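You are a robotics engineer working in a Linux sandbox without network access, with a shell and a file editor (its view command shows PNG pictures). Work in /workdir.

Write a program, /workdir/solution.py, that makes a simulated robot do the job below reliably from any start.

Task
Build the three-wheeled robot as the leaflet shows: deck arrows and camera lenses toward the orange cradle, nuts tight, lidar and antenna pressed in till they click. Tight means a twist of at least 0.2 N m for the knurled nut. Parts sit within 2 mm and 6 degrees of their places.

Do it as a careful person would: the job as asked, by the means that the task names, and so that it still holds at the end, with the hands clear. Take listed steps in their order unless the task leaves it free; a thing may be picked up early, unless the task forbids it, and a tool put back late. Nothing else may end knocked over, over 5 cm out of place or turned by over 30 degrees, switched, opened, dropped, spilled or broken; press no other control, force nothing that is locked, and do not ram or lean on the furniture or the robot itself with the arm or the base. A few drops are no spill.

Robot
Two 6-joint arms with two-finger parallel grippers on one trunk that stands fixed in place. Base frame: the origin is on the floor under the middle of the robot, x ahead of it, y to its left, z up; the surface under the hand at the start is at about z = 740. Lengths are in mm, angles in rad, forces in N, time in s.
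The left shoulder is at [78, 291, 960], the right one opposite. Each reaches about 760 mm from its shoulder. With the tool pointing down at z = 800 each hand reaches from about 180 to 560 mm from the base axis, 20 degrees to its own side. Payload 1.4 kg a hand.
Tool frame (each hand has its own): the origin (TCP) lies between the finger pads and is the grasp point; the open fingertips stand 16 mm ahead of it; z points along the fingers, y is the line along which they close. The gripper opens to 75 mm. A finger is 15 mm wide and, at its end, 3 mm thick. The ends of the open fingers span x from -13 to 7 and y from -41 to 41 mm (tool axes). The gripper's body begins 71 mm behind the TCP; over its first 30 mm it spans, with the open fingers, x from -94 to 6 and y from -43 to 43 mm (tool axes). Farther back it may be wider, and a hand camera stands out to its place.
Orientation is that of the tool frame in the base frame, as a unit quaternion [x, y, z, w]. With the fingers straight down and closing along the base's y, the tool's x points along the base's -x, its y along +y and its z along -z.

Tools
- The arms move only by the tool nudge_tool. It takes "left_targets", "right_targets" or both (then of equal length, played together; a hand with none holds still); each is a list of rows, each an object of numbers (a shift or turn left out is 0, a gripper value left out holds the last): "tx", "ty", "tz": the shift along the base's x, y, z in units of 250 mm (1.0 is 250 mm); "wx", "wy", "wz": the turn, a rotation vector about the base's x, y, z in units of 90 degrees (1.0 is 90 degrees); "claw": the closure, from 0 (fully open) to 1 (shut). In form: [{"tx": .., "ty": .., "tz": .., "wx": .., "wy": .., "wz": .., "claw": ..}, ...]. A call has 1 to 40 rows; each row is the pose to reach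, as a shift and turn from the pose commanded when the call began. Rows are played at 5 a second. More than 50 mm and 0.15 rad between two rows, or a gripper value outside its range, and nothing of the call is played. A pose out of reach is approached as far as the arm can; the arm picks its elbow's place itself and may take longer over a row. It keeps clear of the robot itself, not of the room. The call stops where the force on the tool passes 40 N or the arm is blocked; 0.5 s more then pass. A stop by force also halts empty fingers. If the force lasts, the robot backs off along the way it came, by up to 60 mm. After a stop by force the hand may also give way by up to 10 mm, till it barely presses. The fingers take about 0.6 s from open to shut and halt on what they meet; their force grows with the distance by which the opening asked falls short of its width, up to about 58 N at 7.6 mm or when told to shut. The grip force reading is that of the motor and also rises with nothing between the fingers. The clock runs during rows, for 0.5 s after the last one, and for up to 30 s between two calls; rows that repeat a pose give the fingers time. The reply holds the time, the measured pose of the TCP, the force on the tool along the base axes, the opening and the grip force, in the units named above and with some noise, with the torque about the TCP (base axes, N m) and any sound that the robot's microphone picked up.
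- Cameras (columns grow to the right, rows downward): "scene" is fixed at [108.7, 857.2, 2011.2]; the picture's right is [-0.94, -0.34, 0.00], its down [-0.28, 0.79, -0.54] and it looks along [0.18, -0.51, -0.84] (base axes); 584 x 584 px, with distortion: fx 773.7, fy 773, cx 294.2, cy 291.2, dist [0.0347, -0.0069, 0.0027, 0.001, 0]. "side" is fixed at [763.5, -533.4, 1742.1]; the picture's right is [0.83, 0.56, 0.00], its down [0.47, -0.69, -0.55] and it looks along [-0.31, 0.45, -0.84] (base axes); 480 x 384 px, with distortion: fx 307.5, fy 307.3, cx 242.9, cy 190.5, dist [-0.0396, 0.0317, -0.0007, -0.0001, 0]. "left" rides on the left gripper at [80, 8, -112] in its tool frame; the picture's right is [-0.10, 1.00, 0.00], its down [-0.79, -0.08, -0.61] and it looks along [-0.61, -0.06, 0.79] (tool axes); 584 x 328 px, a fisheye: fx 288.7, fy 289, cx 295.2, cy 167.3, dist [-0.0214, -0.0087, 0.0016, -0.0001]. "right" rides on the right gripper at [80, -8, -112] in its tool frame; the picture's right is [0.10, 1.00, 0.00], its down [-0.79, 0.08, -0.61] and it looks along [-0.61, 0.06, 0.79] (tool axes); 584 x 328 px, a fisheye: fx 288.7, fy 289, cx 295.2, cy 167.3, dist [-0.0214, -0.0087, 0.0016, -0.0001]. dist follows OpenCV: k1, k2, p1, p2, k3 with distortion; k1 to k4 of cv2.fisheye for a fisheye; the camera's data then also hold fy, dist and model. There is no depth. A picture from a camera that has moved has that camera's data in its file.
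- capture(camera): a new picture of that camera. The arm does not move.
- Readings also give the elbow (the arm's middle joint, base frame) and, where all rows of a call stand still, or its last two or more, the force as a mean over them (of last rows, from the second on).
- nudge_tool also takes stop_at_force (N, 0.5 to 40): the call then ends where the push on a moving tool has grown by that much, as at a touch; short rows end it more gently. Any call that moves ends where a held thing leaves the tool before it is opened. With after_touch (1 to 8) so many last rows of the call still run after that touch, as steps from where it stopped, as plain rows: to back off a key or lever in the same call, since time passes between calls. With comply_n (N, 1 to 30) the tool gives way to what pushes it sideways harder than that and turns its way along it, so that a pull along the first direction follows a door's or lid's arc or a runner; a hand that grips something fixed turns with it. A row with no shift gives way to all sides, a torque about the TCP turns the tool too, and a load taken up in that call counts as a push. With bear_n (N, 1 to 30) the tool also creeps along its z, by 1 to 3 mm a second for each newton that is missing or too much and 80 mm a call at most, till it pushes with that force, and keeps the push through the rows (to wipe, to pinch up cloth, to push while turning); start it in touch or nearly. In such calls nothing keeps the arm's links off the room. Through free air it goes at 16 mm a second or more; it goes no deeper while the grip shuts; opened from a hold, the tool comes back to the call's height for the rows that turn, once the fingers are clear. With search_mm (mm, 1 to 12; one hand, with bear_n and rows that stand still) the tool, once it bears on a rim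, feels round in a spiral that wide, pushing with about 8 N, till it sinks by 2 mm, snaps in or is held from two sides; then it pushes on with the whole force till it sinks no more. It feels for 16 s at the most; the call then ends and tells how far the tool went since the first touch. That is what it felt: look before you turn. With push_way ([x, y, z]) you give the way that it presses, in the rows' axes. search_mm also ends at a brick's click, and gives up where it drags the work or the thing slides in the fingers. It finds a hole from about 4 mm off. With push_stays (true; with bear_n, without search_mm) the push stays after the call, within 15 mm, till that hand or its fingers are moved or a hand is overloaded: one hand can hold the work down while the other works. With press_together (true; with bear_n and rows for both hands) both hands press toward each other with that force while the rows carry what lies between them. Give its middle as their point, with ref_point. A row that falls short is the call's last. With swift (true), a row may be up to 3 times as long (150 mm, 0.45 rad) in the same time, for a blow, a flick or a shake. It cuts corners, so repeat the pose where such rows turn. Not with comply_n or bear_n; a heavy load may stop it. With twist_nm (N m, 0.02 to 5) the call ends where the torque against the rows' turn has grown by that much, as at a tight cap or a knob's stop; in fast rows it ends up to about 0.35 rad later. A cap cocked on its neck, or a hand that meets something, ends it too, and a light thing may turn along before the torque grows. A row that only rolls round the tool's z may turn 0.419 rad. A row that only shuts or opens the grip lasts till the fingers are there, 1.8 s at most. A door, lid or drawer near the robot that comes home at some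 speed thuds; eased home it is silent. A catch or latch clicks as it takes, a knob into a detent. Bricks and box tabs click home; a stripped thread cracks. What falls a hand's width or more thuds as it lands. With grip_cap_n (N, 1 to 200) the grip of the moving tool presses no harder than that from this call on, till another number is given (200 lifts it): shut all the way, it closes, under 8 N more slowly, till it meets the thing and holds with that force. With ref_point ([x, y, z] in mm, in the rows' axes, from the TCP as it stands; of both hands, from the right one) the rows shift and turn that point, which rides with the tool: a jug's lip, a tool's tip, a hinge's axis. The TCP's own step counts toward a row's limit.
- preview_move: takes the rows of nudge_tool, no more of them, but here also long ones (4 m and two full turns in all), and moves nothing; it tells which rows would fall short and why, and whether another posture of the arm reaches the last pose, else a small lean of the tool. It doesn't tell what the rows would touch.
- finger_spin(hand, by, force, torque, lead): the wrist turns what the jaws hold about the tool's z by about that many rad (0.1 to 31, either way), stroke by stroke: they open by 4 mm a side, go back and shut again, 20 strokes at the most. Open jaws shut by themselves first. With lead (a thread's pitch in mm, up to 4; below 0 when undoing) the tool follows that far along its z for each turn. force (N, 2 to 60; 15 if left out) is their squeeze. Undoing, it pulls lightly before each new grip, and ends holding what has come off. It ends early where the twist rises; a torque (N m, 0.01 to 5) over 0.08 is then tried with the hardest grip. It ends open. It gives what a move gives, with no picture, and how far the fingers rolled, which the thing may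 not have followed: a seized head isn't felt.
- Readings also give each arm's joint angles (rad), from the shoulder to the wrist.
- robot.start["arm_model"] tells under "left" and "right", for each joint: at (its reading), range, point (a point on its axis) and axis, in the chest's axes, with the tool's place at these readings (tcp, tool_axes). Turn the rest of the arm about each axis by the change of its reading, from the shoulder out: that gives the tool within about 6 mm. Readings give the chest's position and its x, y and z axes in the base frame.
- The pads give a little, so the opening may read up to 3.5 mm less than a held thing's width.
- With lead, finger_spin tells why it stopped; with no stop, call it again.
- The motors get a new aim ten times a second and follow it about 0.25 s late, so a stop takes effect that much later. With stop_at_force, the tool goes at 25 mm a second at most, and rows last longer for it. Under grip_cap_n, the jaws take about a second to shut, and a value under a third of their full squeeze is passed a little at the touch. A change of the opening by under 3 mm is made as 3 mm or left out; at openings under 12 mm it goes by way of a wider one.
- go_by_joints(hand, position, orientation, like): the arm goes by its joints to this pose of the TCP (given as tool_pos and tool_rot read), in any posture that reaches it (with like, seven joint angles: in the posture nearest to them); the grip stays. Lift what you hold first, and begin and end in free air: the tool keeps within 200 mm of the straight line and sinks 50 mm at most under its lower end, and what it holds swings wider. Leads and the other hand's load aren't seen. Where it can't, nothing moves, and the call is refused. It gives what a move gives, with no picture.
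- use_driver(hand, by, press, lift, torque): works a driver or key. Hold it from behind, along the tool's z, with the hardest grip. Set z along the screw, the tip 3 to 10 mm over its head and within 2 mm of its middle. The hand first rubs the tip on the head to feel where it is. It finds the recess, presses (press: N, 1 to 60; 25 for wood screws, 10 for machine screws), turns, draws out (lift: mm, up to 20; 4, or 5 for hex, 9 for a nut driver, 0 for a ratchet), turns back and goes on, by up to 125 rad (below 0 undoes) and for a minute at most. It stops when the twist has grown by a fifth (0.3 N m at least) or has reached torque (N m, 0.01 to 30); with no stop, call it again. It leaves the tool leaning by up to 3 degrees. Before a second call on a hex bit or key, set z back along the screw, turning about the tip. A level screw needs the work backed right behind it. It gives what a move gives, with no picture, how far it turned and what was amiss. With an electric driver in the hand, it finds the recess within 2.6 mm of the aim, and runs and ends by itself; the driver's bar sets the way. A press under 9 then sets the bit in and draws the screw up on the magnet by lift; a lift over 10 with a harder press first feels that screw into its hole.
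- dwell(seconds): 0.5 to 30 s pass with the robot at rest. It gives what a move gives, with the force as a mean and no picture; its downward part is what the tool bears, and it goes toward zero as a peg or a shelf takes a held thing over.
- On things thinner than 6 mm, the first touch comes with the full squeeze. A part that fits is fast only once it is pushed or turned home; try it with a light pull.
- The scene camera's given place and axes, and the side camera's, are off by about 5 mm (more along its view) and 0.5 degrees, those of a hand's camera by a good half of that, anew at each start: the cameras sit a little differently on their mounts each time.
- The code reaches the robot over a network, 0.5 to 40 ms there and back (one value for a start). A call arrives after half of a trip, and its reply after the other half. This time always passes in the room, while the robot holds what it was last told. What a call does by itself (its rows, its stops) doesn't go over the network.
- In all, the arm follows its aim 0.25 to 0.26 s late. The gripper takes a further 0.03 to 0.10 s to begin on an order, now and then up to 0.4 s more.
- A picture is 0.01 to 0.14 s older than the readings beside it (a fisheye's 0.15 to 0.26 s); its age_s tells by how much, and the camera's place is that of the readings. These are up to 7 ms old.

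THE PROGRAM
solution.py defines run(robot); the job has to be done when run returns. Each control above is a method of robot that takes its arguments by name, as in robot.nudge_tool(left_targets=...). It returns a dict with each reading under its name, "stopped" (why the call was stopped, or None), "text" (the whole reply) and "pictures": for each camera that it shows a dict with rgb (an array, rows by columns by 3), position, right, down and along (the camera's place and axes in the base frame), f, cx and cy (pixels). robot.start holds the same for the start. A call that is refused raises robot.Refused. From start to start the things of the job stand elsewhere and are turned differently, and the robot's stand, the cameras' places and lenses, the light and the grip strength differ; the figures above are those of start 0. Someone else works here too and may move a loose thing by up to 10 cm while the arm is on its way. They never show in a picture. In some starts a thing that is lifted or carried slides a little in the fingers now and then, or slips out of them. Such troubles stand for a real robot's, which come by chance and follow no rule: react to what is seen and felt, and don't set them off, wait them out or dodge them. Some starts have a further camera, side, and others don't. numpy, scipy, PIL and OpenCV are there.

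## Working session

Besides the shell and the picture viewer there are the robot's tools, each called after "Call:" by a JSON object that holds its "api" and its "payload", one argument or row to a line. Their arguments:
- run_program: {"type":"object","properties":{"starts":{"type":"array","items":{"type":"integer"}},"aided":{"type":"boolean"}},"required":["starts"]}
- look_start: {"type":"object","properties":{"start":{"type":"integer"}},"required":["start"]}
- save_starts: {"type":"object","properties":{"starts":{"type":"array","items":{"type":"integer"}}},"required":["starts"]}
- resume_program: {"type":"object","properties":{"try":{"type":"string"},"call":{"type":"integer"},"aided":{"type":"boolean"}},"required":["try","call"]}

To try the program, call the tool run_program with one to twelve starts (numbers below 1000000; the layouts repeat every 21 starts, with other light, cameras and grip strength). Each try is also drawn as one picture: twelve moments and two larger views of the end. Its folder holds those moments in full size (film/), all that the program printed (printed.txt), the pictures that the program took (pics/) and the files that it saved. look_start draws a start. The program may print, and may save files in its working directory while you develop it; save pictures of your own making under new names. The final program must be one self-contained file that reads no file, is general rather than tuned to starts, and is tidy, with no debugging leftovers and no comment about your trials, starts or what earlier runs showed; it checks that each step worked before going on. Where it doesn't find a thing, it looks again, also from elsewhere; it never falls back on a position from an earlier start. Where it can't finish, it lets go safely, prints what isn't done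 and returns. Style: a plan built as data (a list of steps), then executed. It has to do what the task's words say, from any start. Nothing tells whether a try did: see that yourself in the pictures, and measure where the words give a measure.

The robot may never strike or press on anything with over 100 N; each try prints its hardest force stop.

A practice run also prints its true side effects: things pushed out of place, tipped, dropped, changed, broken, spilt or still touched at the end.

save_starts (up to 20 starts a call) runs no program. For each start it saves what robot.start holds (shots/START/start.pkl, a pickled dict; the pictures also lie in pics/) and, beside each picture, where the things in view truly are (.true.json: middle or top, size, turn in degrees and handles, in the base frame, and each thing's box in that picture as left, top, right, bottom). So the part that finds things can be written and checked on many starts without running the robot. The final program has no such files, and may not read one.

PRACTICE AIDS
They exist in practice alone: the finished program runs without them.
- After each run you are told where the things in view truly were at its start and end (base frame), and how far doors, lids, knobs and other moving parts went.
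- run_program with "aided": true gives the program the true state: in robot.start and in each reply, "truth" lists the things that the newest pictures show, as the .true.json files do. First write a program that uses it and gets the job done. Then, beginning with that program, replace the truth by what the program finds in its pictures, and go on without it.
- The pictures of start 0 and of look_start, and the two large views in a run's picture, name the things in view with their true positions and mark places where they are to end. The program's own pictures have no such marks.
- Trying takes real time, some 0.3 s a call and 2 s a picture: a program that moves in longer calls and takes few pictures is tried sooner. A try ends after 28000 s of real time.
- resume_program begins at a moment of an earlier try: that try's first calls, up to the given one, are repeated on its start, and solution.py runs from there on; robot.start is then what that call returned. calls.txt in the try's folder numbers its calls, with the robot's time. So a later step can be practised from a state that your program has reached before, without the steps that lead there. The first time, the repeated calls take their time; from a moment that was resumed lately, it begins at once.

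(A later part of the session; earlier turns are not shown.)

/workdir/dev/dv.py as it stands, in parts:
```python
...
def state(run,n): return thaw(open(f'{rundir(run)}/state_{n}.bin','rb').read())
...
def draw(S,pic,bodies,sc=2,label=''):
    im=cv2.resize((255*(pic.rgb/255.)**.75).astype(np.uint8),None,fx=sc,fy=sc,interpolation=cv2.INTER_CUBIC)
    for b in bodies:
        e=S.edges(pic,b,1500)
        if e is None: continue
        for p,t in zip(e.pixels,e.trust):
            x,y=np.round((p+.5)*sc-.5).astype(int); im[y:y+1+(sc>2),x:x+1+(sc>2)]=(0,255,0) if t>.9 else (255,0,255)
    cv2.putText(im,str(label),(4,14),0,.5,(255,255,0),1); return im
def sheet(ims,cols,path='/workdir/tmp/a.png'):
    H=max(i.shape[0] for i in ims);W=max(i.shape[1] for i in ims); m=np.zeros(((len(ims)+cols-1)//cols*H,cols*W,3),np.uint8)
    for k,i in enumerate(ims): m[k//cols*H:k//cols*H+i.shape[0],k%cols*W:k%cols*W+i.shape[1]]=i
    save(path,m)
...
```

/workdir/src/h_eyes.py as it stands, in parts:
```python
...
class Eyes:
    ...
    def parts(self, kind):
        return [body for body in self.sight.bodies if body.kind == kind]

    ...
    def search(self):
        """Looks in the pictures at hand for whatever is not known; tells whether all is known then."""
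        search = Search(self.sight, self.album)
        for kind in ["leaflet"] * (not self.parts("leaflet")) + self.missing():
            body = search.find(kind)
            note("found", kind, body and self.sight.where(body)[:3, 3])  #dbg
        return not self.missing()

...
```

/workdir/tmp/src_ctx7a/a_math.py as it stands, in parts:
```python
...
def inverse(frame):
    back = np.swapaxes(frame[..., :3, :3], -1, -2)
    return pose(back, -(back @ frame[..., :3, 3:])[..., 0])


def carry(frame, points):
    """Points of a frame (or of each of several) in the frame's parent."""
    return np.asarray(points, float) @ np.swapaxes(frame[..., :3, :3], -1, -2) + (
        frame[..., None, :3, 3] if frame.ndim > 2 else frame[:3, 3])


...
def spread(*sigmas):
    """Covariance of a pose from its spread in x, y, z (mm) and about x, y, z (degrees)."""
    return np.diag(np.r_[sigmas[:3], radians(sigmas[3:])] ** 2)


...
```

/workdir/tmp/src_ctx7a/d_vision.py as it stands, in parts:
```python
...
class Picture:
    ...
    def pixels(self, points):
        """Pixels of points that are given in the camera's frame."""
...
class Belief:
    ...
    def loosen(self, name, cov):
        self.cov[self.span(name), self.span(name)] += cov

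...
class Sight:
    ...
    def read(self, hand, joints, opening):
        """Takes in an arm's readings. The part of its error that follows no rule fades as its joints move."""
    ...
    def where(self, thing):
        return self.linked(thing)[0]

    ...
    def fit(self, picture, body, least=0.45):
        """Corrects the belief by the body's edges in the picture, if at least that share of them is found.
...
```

Call:
{"api": "resume_program", "payload": {
  "try": "013_start14",
  "call": 41,
  "aided": true
}}

```text
start 14: the program ran to its end; ended at 394 s after 207 calls; force stops 0; side effects: none; picture: runs/025_start14/film.png
truly, at the start (base frame, mm): drive unit middle [234.0, 364.0, 761.0], turned 76.0 degrees; drive unit middle [471.0, 480.0, 761.0], turned 135.0 degrees; drive unit middle [291.0, 170.0, 771.0], turned 180.0 degrees; short spacer middle [285.0, -45.0, 755.0], turned 93.0 degrees; short spacer middle [311.0, 111.0, 755.0], turned -38.0 degrees; short spacer middle [242.0, -422.0, 761.0], turned 21.0 degrees; long spacer middle [352.0, -408.0, 765.0], turned -141.0 degrees; long spacer middle [352.0, -506.0, 765.0], turned -76.0 degrees; long spacer middle [359.0, -247.0, 765.0], turned -102.0 degrees; lower deck middle [470.0, 215.0, 760.0], turned -90.0 degrees; upper deck middle [470.0, -255.0, 761.0], turned -90.0 degrees; robot battery middle [606.0, 350.0, 755.0], turned 71.0 degrees; robot computer middle [348.0, 308.0, 751.0], turned 92.0 degrees; stereo camera middle [292.0, -389.0, 754.0], turned -100.0 degrees; knurled nut middle [575.0, -485.0, 748.0], turned 81.0 degrees; knurled nut middle [435.0, -371.0, 748.0], turned 6.0 degrees
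truly, at the end (base frame, mm): drive unit middle [234.0, 364.0, 761.0], turned 76.0 degrees; drive unit middle [471.0, 480.0, 761.0], turned 135.0 degrees; drive unit middle [291.0, 170.0, 771.0], turned 180.0 degrees; short spacer middle [285.0, -45.0, 755.0], turned 93.0 degrees; short spacer middle [311.0, 111.0, 755.0], turned -38.0 degrees; short spacer middle [242.0, -422.0, 761.0], turned 21.0 degrees; long spacer middle [352.0, -408.0, 765.0], turned -141.0 degrees; long spacer middle [352.0, -506.0, 765.0], turned -76.0 degrees; long spacer middle [359.0, -247.0, 765.0], turned -102.0 degrees; lower deck middle [470.0, 215.0, 760.0], turned -90.0 degrees; upper deck middle [462.0, -274.0, 761.0], turned -98.0 degrees; robot battery middle [606.0, 350.0, 755.0], turned 71.0 degrees; robot computer middle [348.0, 308.0, 751.0], turned 92.0 degrees; stereo camera middle [292.0, -389.0, 754.0], turned -100.0 degrees; knurled nut middle [575.0, -485.0, 748.0], turned 81.0 degrees; knurled nut middle [435.0, -371.0, 748.0], turned 6.0 degrees
calls 207 pics 32 real 382s in calls 367s
```

```bash
cd /workdir; W=170 ./n 025 "  rub" | grep -v " rub " | head -150; ./n 025 | grep -c " rub "
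```

```text
/workdir/runs/025_start14
[41 3s] === STEP 17
[41 3s] plan lidar direct 0.35 best 0.35 pick 0.35 seat 0.35
[41 3s] move right 46.20 True [ 467.18 -256.52 760.23] [-34.64 52.03 77.08 50.56 2.34 60.52] [ 12.51 38.38 97.63 44.9 0.21 -92.33]
[48 14s] pick miss [ 1.24 -0.28 1.75 0.11 0.15 -0. ] above 29.84 opening 62.20
[53 18s] gripped 47.30 46.20 49.90
[65 45s] approach [-3.96 -0.13 3.94 -0.07 4.19 -0.02] lean [ 0.01 3.82 -0. ]
[74 64s] press 4 [-1.98 -4.9 -5.06 0.24 5.36 -0.02] 3.24 F (-1.20 0.20 5.20) (-0.06 -0.04 -0.05) 0
[75 66s] press 10 [-1.53 -4.44 -7.67 0.38 5.3 -0.02] 0.63 F (0.30 1.20 11.90) (0.00 -0.09 -0.01) 0
[76 67s] press 16 [-1.48 -4.32 -8.45 0.42 5.32 -0.02] -0.15 F (-1.30 0.90 16.60) (-0.05 -0.13 -0.05) 0
[77 70s] press 22 [-1.87 -4.03 -9.86 0.51 5.47 -0.02] -1.56 F (-4.00 -0.30 21.90) (-0.04 -0.32 -0.01) 0
[78 71s] press 28 [ -3.87 -4.09 -11.84 0.46 5.78 -0.02] -3.54 F (-0.90 0.20 27.30) (-0.09 -0.26 -0.10) 0
[79 73s] press 33 [ -5.91 -3.78 -16.41 0.46 6.38 -0.03] -8.11 F (-2.20 0.90 29.50) (-0.07 -0.33 -0.08) 0
[86 83s] verify (0.51 0.62) [ 1.05 3.69 -3.42 -2.3 -1.78 0.01]
[86 83s] TROUBLE not seated
[86 84s] checkpoint 
[86 84s] === STEP 16
[86 85s] plan antenna direct 0.33 best 0.33 pick 0.33 seat 0.33
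[86 85s] move right 8.30 True [ 497.21 -308.65 764.15] [-11.62 50.02 75.3 56.23 -7.04 -96. ] [ 1.64 43.07 85.26 52.27 -7.11 -88.17]
[97 99s] pick miss [ 0.54 0.26 -0.32 -0.08 0.17 0.12] above 37.00 opening 24.30
[99 101s] gripped 8.30 8.30 50.10
[111 122s] approach [-2.4 -1.3 4.68 -0.13 4.49 0.04] lean [ 0.02 4.48 -0. ]
[138 193s] missed [-0.2 -0.75 1.93 0.77 5.68 0.04]
[147 206s] approach [-1.84 -0.84 3.91 -0.03 4.43 0.04] lean [ 0.02 4.48 -0. ]
[174 254s] missed [ 1.37 -1.47 1.75 0.18 5.32 0.04]
[183 265s] approach [-1.76 0. 4.26 0.07 4.56 0.04] lean [ 0.02 4.48 -0. ]
[210 317s] missed [ 1.32 -0.65 1.77 2.21 5.32 0.04]
[219 327s] approach [-0.91 0.19 4.39 0.25 4.62 0.04] lean [ 0.02 4.48 -0. ]
[241 368s] press 4 [ -1.58 -14.39 -2.44 -2.64 6.49 0.05] 5.56 F (-2.70 0.60 8.30) (-0.04 0.05 -0.05) 0
[242 369s] press 10 [ -1.4 -14.45 -2.73 -2.62 6.48 0.05] 5.27 F (0.70 -1.00 13.50) (-0.07 0.14 -0.02) 0
[243 370s] press 16 [ -1.93 -14.41 -3.95 -2.63 6.63 0.05] 4.05 F (1.90 -1.00 19.20) (-0.07 0.23 -0.04) 0
[244 372s] press 22 [ -3.83 -14.54 -6.02 -2.62 6.98 0.06] 1.98 F (0.60 -1.00 25.10) (-0.12 0.26 -0.07) 0
[245 373s] TEXT (right hand out of reach, approached as far as the arm can: row 1 (row 1: the arm would meet the other arm; short by 8.0 mm and 0.017 rad))
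[245 373s] TROUBLE the right arm was stopped: right hand out of reach, approached as far as the arm can
[248 379s] checkpoint 
[248 379s] === STEP 18
[248 379s] TROUBLE the left arm finds no way
[248 381s] checkpoint 
[248 381s] === STEP 13
[248 381s] plan nut direct 2.17 best 2.17 pick 1.86 seat 1.52
[248 381s] move right 26.20 True [488.61 -23.01 864.73] [ -11.08 37.57 107.35 37.86 -13.37 -100.12] [33.41 53.24 49.31 63.36 0.58 3.44]
[248 382s] TROUBLE the left arm finds no way
[248 382s] checkpoint 
101
```

View /workdir/runs/025_start14/film.png

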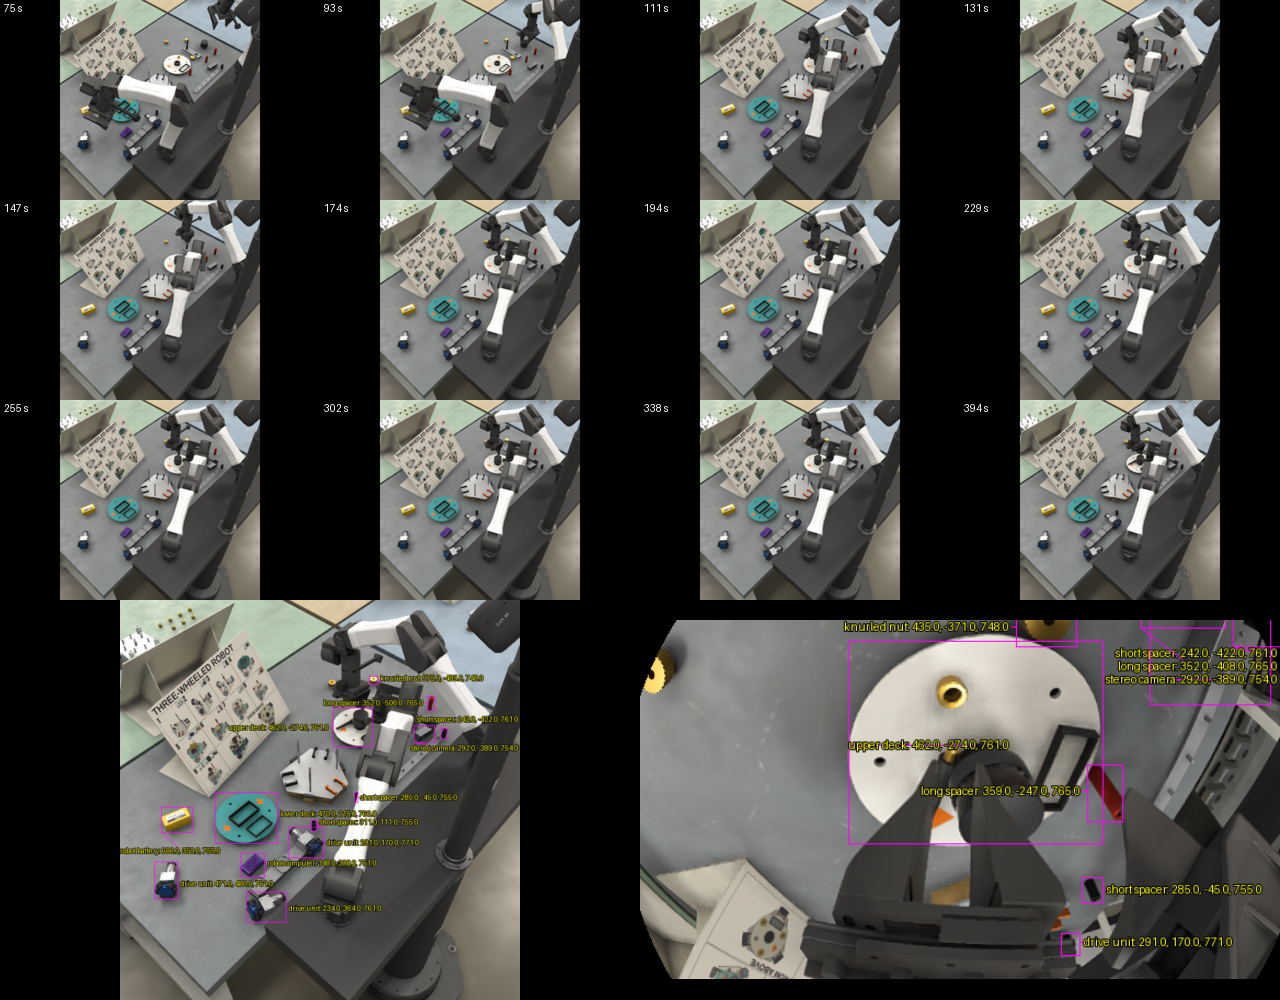

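```bash
cd /workdir; sed 's/  */ /g' runs/025*/notes.txt | awk -F'[][ ]' '$2>=55 && $2<=140' | cut -c1-175 | head -90
```

```text
[56 24s] fit right lidar 0.81 113 (3.27 7895.83) moved [-0.97 -0.44 0.2 0.57 1.72 -0.15] sd [1.2 3.2 2. 3.72 1.6 1.56]
[59 33s] fit right lidar 0.46 112 (0.91 8003.53) moved [ 0.04 -1.89 -0.43 -0.61 0.16 0.03] sd [0.83 2.56 1.65 3.07 1.02 1.48]
[64 44s] fit left chassis 0.73 159 (3.45 2596.27) moved [-0.75 4.2 -0.42 0.45 0.1 0.18] sd [1.54 2.14 1.27 0.34 0.25 0.21]
[64 44s] fit right lidar 0.44 114 (1.10 8017.15) moved [-0.18 -0.17 0.15 0.08 0.09 -0.05] sd [0.45 0.86 0.61 1.18 0.58 1.44]
[64 44s] fit left lidar 0.81 49 (3.39 1597.67) moved [ 3.42 -0.74 -1.04 -0.34 -0.97 -0.04] sd [1.9 1.09 1.02 0.62 0.54 1.4 ]
[65 45s] approach [-3.96 -0.13 3.94 -0.07 4.19 -0.02] lean [ 0.01 3.82 -0. ]
[66 47s] rub 0 [-4.86 0.69 0.66 -0.05 4.59 -0.02] swing 7 lag [ 0.96 1.7 -0.83 -0.02 -0.2 -0.03]
[67 48s] rub 1 [-4.55 -1.11 0.69 0.03 4.72 -0.02] swing 7.00 lag [-0.48 1.72 -0.76 -0.28 -0.13 0.04]
[68 51s] rub 2 [-3.58 2.79 0.37 -0.18 4.8 -0.02] swing 8.48 lag [ 0.8 1.67 -0.5 -0.52 -0.52 -0.04]
[69 53s] rub 3 [-3.04 0.51 0.43 -0.11 5.06 -0.02] swing 9.12 lag [-1.02 1.65 -0.14 -1.01 -0.29 0.04]
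[70 55s] rub 4 [-3.21 3.62 0.34 -0.53 5.08 -0.02] swing 10.41 lag [ 0.85 1.86 -0.25 -1.1 -0.83 -0.04]
[71 57s] rub 5 [-2.99 0.11 0.42 0.37 5.21 -0.02] swing 11.37 lag [-1.04 1.99 -0.31 -1.19 0.28 0.03]
[72 60s] rub 6 [-3.02 5.13 0.64 -0.73 5.14 -0.02] swing 12.16 lag [ 0.81 1.83 -0.42 -1.28 -1. -0.03]
[73 63s] rub 7 [-2.25 -5.87 -4.05 0.01 5.36 -0.02] swing 12.35 lag [-0.5 1.33 -0.3 -0.69 -0.13 0.03]
[74 64s] press 4 [-1.98 -4.9 -5.06 0.24 5.36 -0.02] 3.24 F (-1.20 0.20 5.20) (-0.06 -0.04 -0.05) 0
[75 66s] press 10 [-1.53 -4.44 -7.67 0.38 5.3 -0.02] 0.63 F (0.30 1.20 11.90) (0.00 -0.09 -0.01) 0
[76 67s] press 16 [-1.48 -4.32 -8.45 0.42 5.32 -0.02] -0.15 F (-1.30 0.90 16.60) (-0.05 -0.13 -0.05) 0
[77 70s] press 22 [-1.87 -4.03 -9.86 0.51 5.47 -0.02] -1.56 F (-4.00 -0.30 21.90) (-0.04 -0.32 -0.01) 0
[78 71s] press 28 [ -3.87 -4.09 -11.84 0.46 5.78 -0.02] -3.54 F (-0.90 0.20 27.30) (-0.09 -0.26 -0.10) 0
[79 73s] press 33 [ -5.91 -3.78 -16.41 0.46 6.38 -0.03] -8.11 F (-2.20 0.90 29.50) (-0.07 -0.33 -0.08) 0
[85 82s] fit right lidar 0.51 142 (1.57 5865.61) moved [-0.77 -3.26 5.78 4.38 2.65 0.06] sd [2.31 1.84 4.11 3.01 3.02 3.01]
[86 83s] fit left chassis 0.73 167 (3.90 3468.25) moved [ 0.12 -0.29 -0.21 -0.09 -0.01 -0.07] sd [0.79 0.49 0.52 0.15 0.14 0.52]
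[86 83s] fit left lidar 0.62 59 (3.03 1587.22) moved [-1. -1.63 -2.25 -2.2 -0.8 0.03] sd [1.31 0.92 1.09 0.63 0.57 2.37]
[86 83s] verify (0.51 0.62) [ 1.05 3.69 -3.42 -2.3 -1.78 0.01]
[86 83s] TROUBLE not seated
[86 84s] checkpoint 
[86 84s] === STEP 16
[86 85s] plan antenna direct 0.33 best 0.33 pick 0.33 seat 0.33
[86 85s] move right 8.30 True [ 497.21 -308.65 764.15] [-11.62 50.02 75.3 56.23 -7.04 -96. ] [ 1.64 43.07 85.26 52.27 -7.11 -88.17]
[89 90s] fit right upper 0.76 188 (3.78 4849.83) moved [-0.89 -4.11 -2.02 -0.44 0.26 -0.09] sd [1.63 1.11 0.91 0.26 0.31 0.24]
[89 90s] fit right antenna 0.65 81 (3.98 1218.08) moved [ 0.01 0.33 0.02 -0.01 0.02 1.21] sd [0.49 0.58 0.68 0.22 0.2 3.12]
[89 90s] fit right stereo 0.50 87 (1.55 1749.15) moved [-0.17 0.42 0.51 0.24 0.21 0.01] sd [0.32 0.51 0.62 0.41 0.51 0.25]
[89 90s] fit right long 0.19 65 (2.22 771.22) moved [-0.02 0.91 0.16 -0.17 0.12 -0.25] sd [0.19 0.4 0.47 0.42 0.29 3.77]
[89 90s] fit right short 0.80 46 (3.46 310.75) moved [-0.19 3.61 0.46 0.48 0.38 -3.3 ] sd [0.23 0.45 0.42 0.94 0.56 3.79]
[89 90s] fit right nut 0.72 48 (4.69 774.12) moved [ 0.22 2.17 1.21 0.45 -0.29 -3.1 ] sd [0.29 0.41 0.41 0.81 0.88 3.88]
[89 90s] fit right nut 0.90 46 (4.62 576.79) moved [-0.92 2.86 1.68 -0.36 0.46 -0.24] sd [0.37 0.65 0.67 0.88 0.78 3.68]
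[92 93s] fit right upper 0.72 173 (3.92 5159.82) moved [-0.52 -2.83 -0.92 -0.28 0.18 -0.12] sd [1.37 0.79 0.63 0.22 0.26 0.19]
[92 93s] fit right antenna 0.79 85 (4.53 1402.43) moved [ 0.95 0.29 1.25 -0.25 -0.1 -0.59] sd [0.39 0.45 0.53 0.21 0.14 2.96]
[92 93s] fit right stereo 0.62 85 (1.49 1823.53) moved [-0.08 1.23 -0.38 0.43 0.39 -0.07] sd [0.29 0.41 0.4 0.32 0.47 0.22]
[92 93s] fit right long 0.78 71 (3.78 824.20) moved [ 0.05 0.76 -0.75 1.02 0.21 -0.36] sd [0.16 0.32 0.42 0.42 0.28 3.77]
[92 93s] fit right nut 0.83 49 (4.87 857.42) moved [-0.01 0.3 0.05 0.89 0.27 0.21] sd [0.23 0.29 0.24 0.68 0.75 3.71]
[92 93s] fit right nut 0.89 47 (4.63 625.79) moved [ 0.27 -0.91 0.36 0.19 0.3 0.26] sd [0.31 0.45 0.4 0.7 0.64 3.6 ]
[97 99s] pick miss [ 0.54 0.26 -0.32 -0.08 0.17 0.12] above 37.00 opening 24.30
[99 101s] gripped 8.30 8.30 50.10
[102 106s] fit right antenna 0.76 39 (4.61 1857.73) moved [-0.56 -2.12 0.82 0.63 0.21 -0.4 ] sd [1.34 3.44 1.99 3.72 1.62 1.56]
[105 111s] fit right antenna 0.66 39 (3.30 1871.33) moved [-0.4 0.02 0.75 1.45 0.4 -0.27] sd [0.44 2.92 1.99 3.24 0.59 1.61]
[110 120s] fit left chassis 0.74 158 (4.59 2819.29) moved [-0.3 0.71 -0.81 0.32 -0.01 -0.09] sd [1.19 1.75 1.32 0.36 0.22 0.27]
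[110 120s] fit right antenna 0.69 38 (2.39 1902.58) moved [-0.17 -0.5 0.87 0.73 0.16 -0.36] sd [0.38 1.14 1.38 1.34 0.48 1.62]
[110 120s] fit left antenna 0.77 49 (3.62 547.63) moved [ 0.12 -1.27 0.22 -1.12 -0.21 -0.11] sd [1.83 1.42 1.69 0.76 0.49 1.62]
[111 122s] approach [-2.4 -1.3 4.68 -0.13 4.49 0.04] lean [ 0.02 4.48 -0. ]
[112 123s] rub 0 [-1.58 0.01 3.6 -0.17 4.68 0.04] swing 7 lag [ 0.95 1.95 -0.09 -0.45 -0.56 -0.04]
[113 126s] rub 1 [-1.5 -1.54 3.28 -0.21 4.7 0.04] swing 7.00 lag [-0.47 2.35 -0.05 -0.44 -0.62 0.08]
[114 128s] rub 2 [-1.54 0.48 3.08 -0.25 4.72 0.04] swing 8.58 lag [ 1.07 2.46 -0.05 -0.43 -0.63 -0.03]
[115 130s] rub 3 [-1.2 -1.85 3.14 -0.13 4.68 0.04] swing 9.97 lag [-0.78 2.56 0.03 -0.45 -0.55 0.09]
[116 133s] rub 4 [-1.44 1.6 3.03 -0.83 5.04 0.04] swing 11.24 lag [ 1.02 2.31 0.61 -1.01 -1.37 -0.03]
[117 135s] rub 5 [-1.01 -2.98 3. -0.36 5.05 0.04] swing 12.06 lag [-1.02 2.72 0.84 -1.13 -0.56 0.08]
[118 138s] rub 6 [-1.32 1.44 2.84 -1.29 5.11 0.04] swing 12.43 lag [ 0.98 2.89 0.76 -1.11 -1.82 -0.03]
[119 141s] rub 7 [-1.07 -2.99 2.94 -0.24 5.11 0.04] swing 12.86 lag [-1.07 3.02 0.93 -1.22 -0.45 0.08]
[120 144s] rub 8 [-0.92 1.5 2.75 -1.3 5.15 0.04] swing 13.29 lag [ 1.09 3.02 1. -1.24 -1.83 -0.04]
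[121 147s] rub 9 [-1.08 -3.33 2.4 0.07 5.25 0.04] swing 13.69 lag [-0.98 3.19 1.2 -1.41 -0.16 0.09]
[122 149s] rub 10 [-0.89 1.52 2.44 -1.53 5.27 0.04] swing 13.96 lag [ 1.08 3.22 1.21 -1.4 -2.05 -0.04]
[123 152s] rub 11 [-0.73 -3.12 2.43 -0.1 5.29 0.04] swing 14.22 lag [-1.16 3.44 1.42 -1.54 -0.32 0.08]
[124 156s] rub 12 [-1.13 1.91 2.15 -1.66 5.44 0.05] swing 14.57 lag [ 1.05 3.4 1.44 -1.63 -2.16 -0.04]
[125 159s] rub 13 [-1.04 -3.14 1.86 0.08 5.45 0.04] swing 14.76 lag [-1.13 3.65 1.6 -1.7 -0.14 0.08]
[126 162s] rub 14 [-0.81 1.82 2.26 -1.72 5.41 0.05] swing 14.93 lag [ 1.09 3.7 1.51 -1.65 -2.22 -0.05]
[127 165s] rub 15 [-0.91 -3.26 1.98 -0.1 5.43 0.04] swing 15.00 lag [-1.24 3.95 1.61 -1.7 -0.32 0.07]
[128 168s] rub 16 [-0.99 1.69 1.9 -1.73 5.5 0.05] swing 15.00 lag [ 1.11 3.87 1.59 -1.71 -2.23 -0.04]
[129 171s] rub 17 [-1.08 -3.07 1.64 -0.01 5.59 0.05] swing 15.00 lag [-1.21 4.04 1.86 -1.92 -0.23 0.08]
[130 174s] rub 18 [-1.16 1.7 1.72 -1.87 5.65 0.05] swing 15.00 lag [ 1.04 4.08 1.82 -1.93 -2.35 -0.03]
[131 177s] rub 19 [-0.66 -3.28 1.59 0.08 5.55 0.05] swing 15.00 lag [-1.14 4.37 1.95 -1.91 -0.15 0.08]
[132 180s] rub 20 [-0.89 1.82 1.29 -1.88 5.67 0.05] swing 15.00 lag [ 1.03 4.24 1.93 -1.94 -2.36 -0.03]
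[133 183s] rub 21 [-1.06 -3.37 1.18 0.01 5.69 0.05] swing 15.00 lag [-1.17 4.6 2.02 -2.02 -0.21 0.08]
[134 186s] rub 22 [-1.14 1.75 1.42 -2.28 5.77 0.05] swing 15.00 lag [ 0.84 4.41 2.03 -2.09 -2.73 -0.04]
[135 190s] rub 23 [-0.83 -3.42 1.11 0.01 5.79 0.05] swing 15.00 lag [-1.16 4.72 2.32 -2.24 -0.22 0.08]
[138 193s] fit left chassis 0.74 156 (4.55 2663.15) moved [ 0.25 -0.28 0.17 0.01 -0.08 0.05] sd [0.61 0.94 0.48 0.17 0.16 0.52]
[138 193s] fit right antenna 0.69 34 (3.78 1874.59) moved [-0.15 0.88 0.22 1.72 0.17 -0.46] sd [0.36 0.99 0.88 1.07 0.45 1.61]
[138 193s] fit left antenna 0.79 32 (3.67 436.32) moved [ 1.64 1.56 1.36 -1.27 -0.39 0.07] sd [1.71 1.16 1.11 0.6 0.46 1.59]
[138 193s] missed [-0.2 -0.75 1.93 0.77 5.68 0.04]
```

```bash
cd /workdir; cat > tmp/an2.py <<'E'
exec(open('/workdir/dev/dv.py').read())
eyes=state(25,86); S=eyes.sight
b=eyes.parts('lidar')[0]; up=eyes.parts('upper')[0]
ims=[]
S.belief.loosen(up,spread(4,4,0.3,.5,.5,3))
for pic in eyes.album[-2:]:
    print(pic.camera,S.fit(pic,up))
S.belief.loosen(b,spread(2,2,2,2,2,2))
for pic in eyes.album[-2:]:
    print(S.fit(pic,b,0.3))
print(inverse(S.where(up))@S.where(b))
for pic in eyes.album[-2:]:
    im=draw(S,pic,[b,up],5); F=S.where(b); C=inverse(S.where(pic))
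    c=np.round(pic.pixels(carry(C,F[:3,3]))*5).astype(int); c=np.clip(c,400,np.array(im.shape[1::-1])-400)
    ims.append(im[c[1]-400:c[1]+400,c[0]-400:c[0]+400])
sheet(ims,2)
E
OMP_NUM_THREADS=1 python tmp/an2.py
```

```text
[0 0s]    fit right upper 0.82 320 (3.82 25131.06) moved [-1.11 -3.8  -0.03 -0.2   0.1   0.46] sd [4.09 4.05 0.71 0.55 0.55 3.01]
right 0.8197466175252583
[0 0s]    fit left upper 0.71 320 (1.79 7996.97) moved [ 1.27 -1.04  0.71 -0.01  0.11 -0.02] sd [0.73 0.59 0.46 0.29 0.3  0.27]
left 0.7131631792171621
[0 0s]    fit right lidar 0.49 151 (1.59 5870.14) moved [ 0.03  0.15  1.8   2.07  0.87 -0.49] sd [2.01 2.02 2.02 2.05 2.05 3.06]
0.4946839094750744
[0 0s]    fit left lidar 0.76 57 (3.03 1610.82) moved [ 0.74 -0.83 -2.26 -3.14 -1.67 -0.84] sd [0.57 0.49 0.61 0.64 0.56 2.45]
0.7625861732554549
[[-0.85 -0.52 -0.01  0.19]
 [ 0.52 -0.85  0.02 -0.13]
 [-0.02  0.01  1.   11.11]
 [ 0.    0.    0.    1.  ]]
```

View /workdir/tmp/a.png

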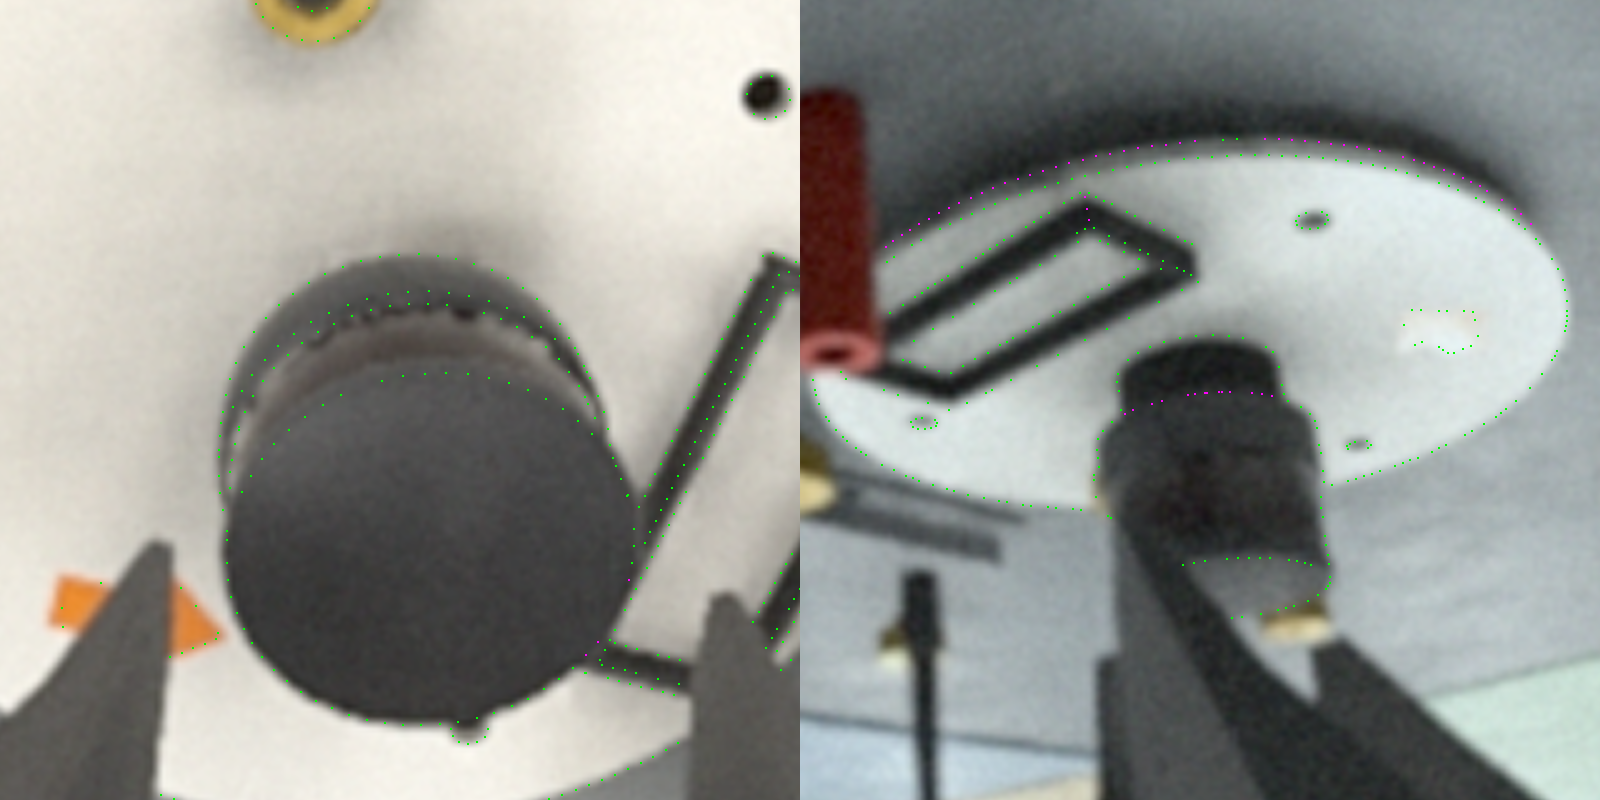

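```bash
cd /workdir; cat > tmp/rubs.py <<'E'
import sys,re,glob
for run in sys.argv[1:]:
    row=None
    for l in open(glob.glob(f'/workdir/runs/{run}*/notes.txt')[0]):
        m=re.search(r'\] +(=== STEP.*|approach|rub \d+|missed|down|verify|press|TROUBLE.*)(.*)',l)
        if not m: continue
        k=m.group(1); v=re.findall(r'-?\d+\.\d*',m.group(2))
        if k.startswith('rub'): print(f" {float(v[0]):.1f},{float(v[1]):.1f},{float(v[2]):.1f} |",end='')
        elif k.startswith('==='): print('\n'+run,k[4:],end='')
        elif k=='approach': print(f"\n   A {float(v[0]):.1f},{float(v[1]):.1f},{float(v[2]):.1f} |",end='')
        elif k=='verify': print('\n   V',re.sub(' +',' ',m.group(2)),end='')
        else: print('\n  ',k,' '.join(v[:3]),end='')
print()
E
python tmp/rubs.py 015 016 018 024 | cut -c1-260
```

```text
015 STEP 0 drive
   A -0.5,0.8,4.6 | -0.6,1.9,0.1 | -1.6,-1.0,-5.1 |
   down -0.88 0.33 -11.47
   V  (0.64 0.58) [ 0.09 -0.57 0.6 -0.55 -0.14 0.35]
015 STEP 1 drive
   A -2.6,-1.6,3.0 | -0.6,1.5,-0.6 | -2.4,-0.3,-6.3 |
   down -1.21 0.56 -12.14
   V  (0.70 0.54) [-0.13 -0.09 -0.12 0.53 -0.27 -0.18]
015 STEP 2 drive
016 STEP 1 drive
   A -2.4,-0.5,9.4 | -3.4,0.3,1.2 | -1.9,-1.4,1.4 | -2.5,1.0,-8.8 |
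   down -1.01 0.03 -11.95
   V  (0.65 0.60) [-0.22 -0.19 -0.09 -0.05 0.32 -0.23]
016 STEP 2 drive
   A -3.9,0.9,3.6 | -0.2,2.0,-2.4 | -1.9,-0.7,-8.5 |
   down -0.62 1.66 -11.36
   V  (0.57) [ 0.26 -0.4 0.77 -1.01 -1.34 0.45]
016 STEP 3 short
018 STEP 3 short
   A -3.0,0.9,5.3 | -4.5,3.0,-0.3 | -2.9,-0.5,-0.2 | -1.4,1.8,-0.9 | -1.0,-2.1,-3.2 | -0.6,1.6,-5.9 |
   down 2.18 1.52 -96.22 1.7,1.8,-96.3 | 1.5,-0.6,-96.4 | 1.7,1.9,-96.9 | 1.5,-0.6,-97.0 | 1.6,2.6,-97.4 | 1.2,-0.9,-99.2 |
   V  (None 0.79) [-0.4 0.38 0.41 1.99 1.04 -0. ]
018 STEP 4 short
   A 0.9,-1.3,6.0 | 1.4,3.7,2.1 | 1.1,-1.7,0.6 | 1.1,2.5,0.9 | 2.0,-2.8,1.2 | 2.4,4.2,0.9 | 2.3,-2.6,0.9 | 2.5,2.8,1.1 | 4.2,-2.3,2.4 |
   missed 4.46 -2.48 2.91
   A -4.5,0.6,4.5 | -2.8,2.6,0.2 | -2.2,-1.4,-0.7 | -0.6,0.8,-0.9 | 0.2,-1.9,-3.6 | 0.2,1.0,-7.9 |
   down 1.14 0.73 -101.01
   V  (0.80 0.84) [ 0.31 -0.29 -0.11 -0.3 -0.16 0. ]
018 STEP 5 short
   A -2.2,-1.4,5.2 | -2.9,2.9,0.7 | -1.1,-1.1,0.2 | 0.2,1.9,-0.6 | 0.3,-1.0,-3.0 | 0.8,1.9,-7.7 |
   down 0.14 -0.25 -101.13
   V  (0.81 0.80) [-0.41 0.66 -0.04 0.73 -0.5 -0. ]
018 STEP 6 lower
   A -3.3,-0.2,7.4 | -2.8,6.2,2.4 | -2.8,3.4,2.2 | -0.7,7.4,0.9 | 1.1,0.1,0.7 | 0.8,1.6,1.0 | 0.5,-1.4,-1.4 | 0.7,1.3,-6.3 |
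   down 0.33 0.47 -70.54
   V  (0.70 0.78) [-0.38 -0.53 -0.77 -0.14 -0.34 -0.42]
018 STEP 7 computer
   A -1.1,-0.7,6.5 | 1.6,1.0,0.7 | -0.3,-1.2,-5.5 |
   down 0.3 -0.56 -6.61
   V  (0.81 0.63) [-0.63 -0.05 0.49 0.28 1.74 -0.24]
018 STEP 8 battery
   A -3.6,-1.2,2.9 | -3.8,3.7,0.2 | -3.2,2.0,0.3 | -2.9,3.6,0.1 | -2.1,-2.0,-0.0 | -0.8,0.8,-1.2 | -1.8,-2.5,-6.5 |
   down 0.22 -0.48 -11.37
   V  (0.69 0.59) [-0.43 0.38 -0.25 0.31 0.25 0.34]
018 STEP 9 long
   A -0.8,-0.5,1.2 | -0.3,1.8,-1.3 | -0.0,-0.8,-1.0 | -0.2,1.1,-7.3 |
   down 0.82 0.06 -67.32
   V  (0.80 0.74) [-0.65 -0.41 -0.19 -0.18 0.24 -0. ]
018 STEP 10 long
   A -1.1,1.6,7.3 | -2.0,2.3,1.1 | -0.8,-2.2,-0.0 | -0.5,0.6,-0.8 | -0.7,-2.2,-4.2 |
   down 0.61 -0.68 -66.08
   V  (0.62 0.60) [-0.7 0. -0.61 -0.72 -0.67 0. ]
018 STEP 11 long
   A -1.9,-0.7,2.3 | 0.1,1.7,-0.5 | 0.1,-1.5,-3.8 | 0.9,1.6,-8.9 |
   down -0.33 0.2 -67.18
   V  (0.77 0.77) [ 0.12 0.19 0.67 -0.2 0.25 0. ]
018 STEP 12 upper
   A -2.7,0.4,5.2 | -1.1,0.8,1.0 | -0.6,-1.6,-3.7 | -0.1,0.3,-8.7 |
   down 0.35 -0.66 -15.98
   V  (0.81 0.78) [-0.32 0.65 -0.95 -0.03 -0.14 0.06]
   A -0.7,-0.4,5.7 | -1.6,2.6,-0.6 | -1.6,1.1,-0.6 | -1.6,2.5,-0.6 | -1.6,1.0,-0.9 | -1.2,3.9,-0.6 | -1.1,0.4,-0.5 | -0.5,4.7,-0.7 | -0.8,0.7,-0.9 | -0.4,4.8,-0.2 | 0.1,-3.1,-1.6 | 1.1,3.8,-4.0 |
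   V  (0.93 0.82) [-0.37 -0.04 0.38 0.29 0.78 -0. ]
   V  (0.72) [ 0.22 1.11 -0.3 -1.63 0.04 0. ]
```

```bash
cd /workdir; cat tmp/p1.py; cat tmp/n1.py; cat dev/base.py | head -40
```

```text
exec(open('/workdir/dev/dv.py').read()); ECHO=False
class R: pass
SEATS=[('drive',T@shift(78,0,45),11.4) for T in THIRDS]+[('short',T@shift(-66,0,45),101) for T in THIRDS]+[('lower',shift(z=60),71),('computer',shift(52,0,64),7),('battery',shift(-8,0,64),12)]+[('long',T@shift(-66,0,89),67) for T in THIRDS]+[('upper',shift(z=114),17)]+[('nut',T@shift(-66,0,118),13) for T in THIRDS]+[('antenna',shift(-30.2,52,126.6),12),('lidar',shift(z=122.7),8),('stereo',shift(58,0,118),7)]
def world(lay):
    r=R(); r.start=load(lay); rig=Rig(r); S=rig.sight; rig.floor=BENCH; z=spread(*[.01]*6)
    for h in HANDS: S.belief.values[h,'base']=pose(at=arm_base(h))
    c=centre(lay); c=(round((c[0]-25)/50)*50+25,round((c[1]-30)/50)*50+30)
    S.station=shift(*c,BENCH); C=S.station@STATION; S.add('chassis',C,z); S.add('racks',S.station,z); S.add('leaflet',shift(c[0]+215,c[1],BENCH),z)
    for k,T in map(truthpose,things(lay)): S.add(k,T,z)
    S.add('antenna',S.station@shift(90,-391,14),z); S.add('lidar',shift(400,-680,BENCH),z); S.add('nut',shift(300,-680,BENCH),z)
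    return rig,C
if __name__=='__main__':
  P=None
  for lay in map(int,sys.argv[1:]):
    rig,C=world(lay); S=rig.sight; t=time.time()
    if P is None: P=Planner(rig); print({k:len(g.costs) for k,g in P.grasps.items()},time.time()-t)
    P.rig,P.sight=rig,S; out=[]; t=time.time()
    for kind,T,entry in SEATS:
        body=next((b for b in S.bodies if b.kind==kind and not b.seated),None)
        if body is None: out.append(kind[:3]+':none'); S.add(kind,C@T,spread(*[.01]*6)).seated=True; continue
        lifts=np.array([0,12,24,36]) if kind in('short','long') else np.array([0,10,20]) if kind=='lower' else np.zeros(1); turns=KINDS[kind].turns
        seats=(shift(z=lifts)[:,None]@C@T@turns).reshape(-1,4,4); s=''
        for hop in range(4):
            _NOTES.clear()
            try: m=P.plan(body,seats,np.repeat(lifts/24,len(turns)),entry+12)
            except Trouble: s+='NOWAY'+_NOTES[-1].split('pick')[1].replace(' ','_'); break
            if m is None: p=S.where(body); s+=f'NOPICK({p[0,3]:.0f},{p[1,3]:.0f},y{np.degrees(np.arctan2(p[1,0],p[0,0])):.0f})'; break
            a,b=S.where(body)@m.turn@m.grasp,m.target@m.grasp
            s+=f"{m.arm.hand[0].upper()}w{m.width:.0f}:{np.degrees(np.arccos(-a[2,2])):.0f}>{np.degrees(np.arccos(-b[2,2])):.0f}"; S.belief.values[body]=m.target
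            if m.final: s+='/'+_NOTES[-1].split('best ')[1].split('.')[0]; break
        out.append(kind[:3]+':'+s); S.belief.values[body]=C@T; body.seated=True
    print(lay,C[:2,3],f'{time.time()-t:.0f}s',' '.join(out),flush=True)
exec(open('/workdir/tmp/p1.py').read().split("if __name__")[0])
seen=set(); P=None
for lay in range(21):
    rig,C=world(lay); S=rig.sight; key=tuple(C[:2,3].round().astype(int).tolist())
    if key in seen: continue
    seen.add(key); P=P or Planner(rig); P.rig,P.sight=rig,S; t=time.time()
    for b in list(S.bodies):
        if b.kind in KIT: S.forget(b)
    S.add('upper',C@shift(z=114),spread(*[.01]*6))
    nuts=[S.add('nut',C@T@shift(-66,0,118),spread(*[.01]*6)) for T in THIRDS]
    out=[]
    for nut in nuts:
        arm,T=P.stroke(nut,S.where(nut))
        out.append(f"{arm.hand} {15*(len(T)-1)} lean {np.degrees(np.arccos(-T[0,2,2])):.0f} tip {carry(T[0],[(6.6,0,14.3),(-4.6,0,14.3)])[:,2].min():.1f}")
    print(lay,key,' | '.join(out),f'{time.time()-t:.1f}s')
import pickle,json,glob,numpy as np,cv2
from scipy.spatial.transform import Rotation as Rot
def load(i): return pickle.load(open(f'/workdir/shots/{i}/start.pkl','rb'))
def things(i):
    out={}
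    for f in glob.glob(f'/workdir/shots/{i}/pics/*.true.json'):
        for t in json.load(open(f))['things']:
            out[(t['name'],tuple(t['centre']))]=t
    return list(out.values())
def loadpic(path):
    d=json.load(open(path[:-4]+'.json')); d['rgb']=cv2.imread(path)[...,::-1].copy(); return d
def camT(p):
    R=np.array([p['right'],p['down'],p['along']],float).T
    u,_,v=np.linalg.svd(R); T=np.eye(4); T[:3,:3]=u@v; T[:3,3]=p['position']; return T
def proj(p,X,T=None):
    if T is None: T=camT(p)
    c=(np.asarray(X,float)-T[:3,3])@T[:3,:3]
    k=p['dist']
    if p['model']=='fisheye':
        r=np.hypot(c[...,0],c[...,1])+1e-9; th=np.arctan2(r,c[...,2]); t2=th*th
        d=th*(1+t2*(k[0]+t2*(k[1]+t2*(k[2]+t2*k[3]))))/r
        x,y=c[...,0]*d,c[...,1]*d
    else:
        x,y=c[...,0]/c[...,2],c[...,1]/c[...,2]; r2=x*x+y*y
        g=1+r2*(k[0]+r2*(k[1]+r2*k[4]))
        x,y=x*g+2*k[2]*x*y+k[3]*(r2+2*x*x), y*g+k[2]*(r2+2*y*y)+2*k[3]*x*y
    return np.stack([x*p['f']+p['cx'],y*p['fy']+p['cy']],-1)
def ortho(p,z,x0,x1,y0,y1,s=1.0,T=None):
    xs=np.arange(x1,x0,-1/s); ys=np.arange(y1,y0,-1/s)
    X,Y=np.meshgrid(xs,ys,indexing='ij')
    uv=proj(p,np.stack([X,Y,np.full_like(X,z)],-1),T).astype(np.float32)
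    return cv2.remap(p['rgb'],uv[...,0],uv[...,1],cv2.INTER_CUBIC)
def save(path,rgb): cv2.imwrite(path,np.ascontiguousarray(rgb[...,::-1]))
def rays(p,uv):
    uv=np.asarray(uv,float); x=(uv[...,0]-p['cx'])/p['f']; y=(uv[...,1]-p['cy'])/p['fy']; k=p['dist']
    if p['model']=='fisheye':
        d=np.hypot(x,y)+1e-12; th=d.copy()
        for _ in range(8): t2=th*th; th=d/(1+t2*(k[0]+t2*(k[1]+t2*(k[2]+t2*k[3]))))
        return np.stack([x/d*np.sin(th),y/d*np.sin(th),np.cos(th)],-1)
    a,b=x.copy(),y.copy()
```

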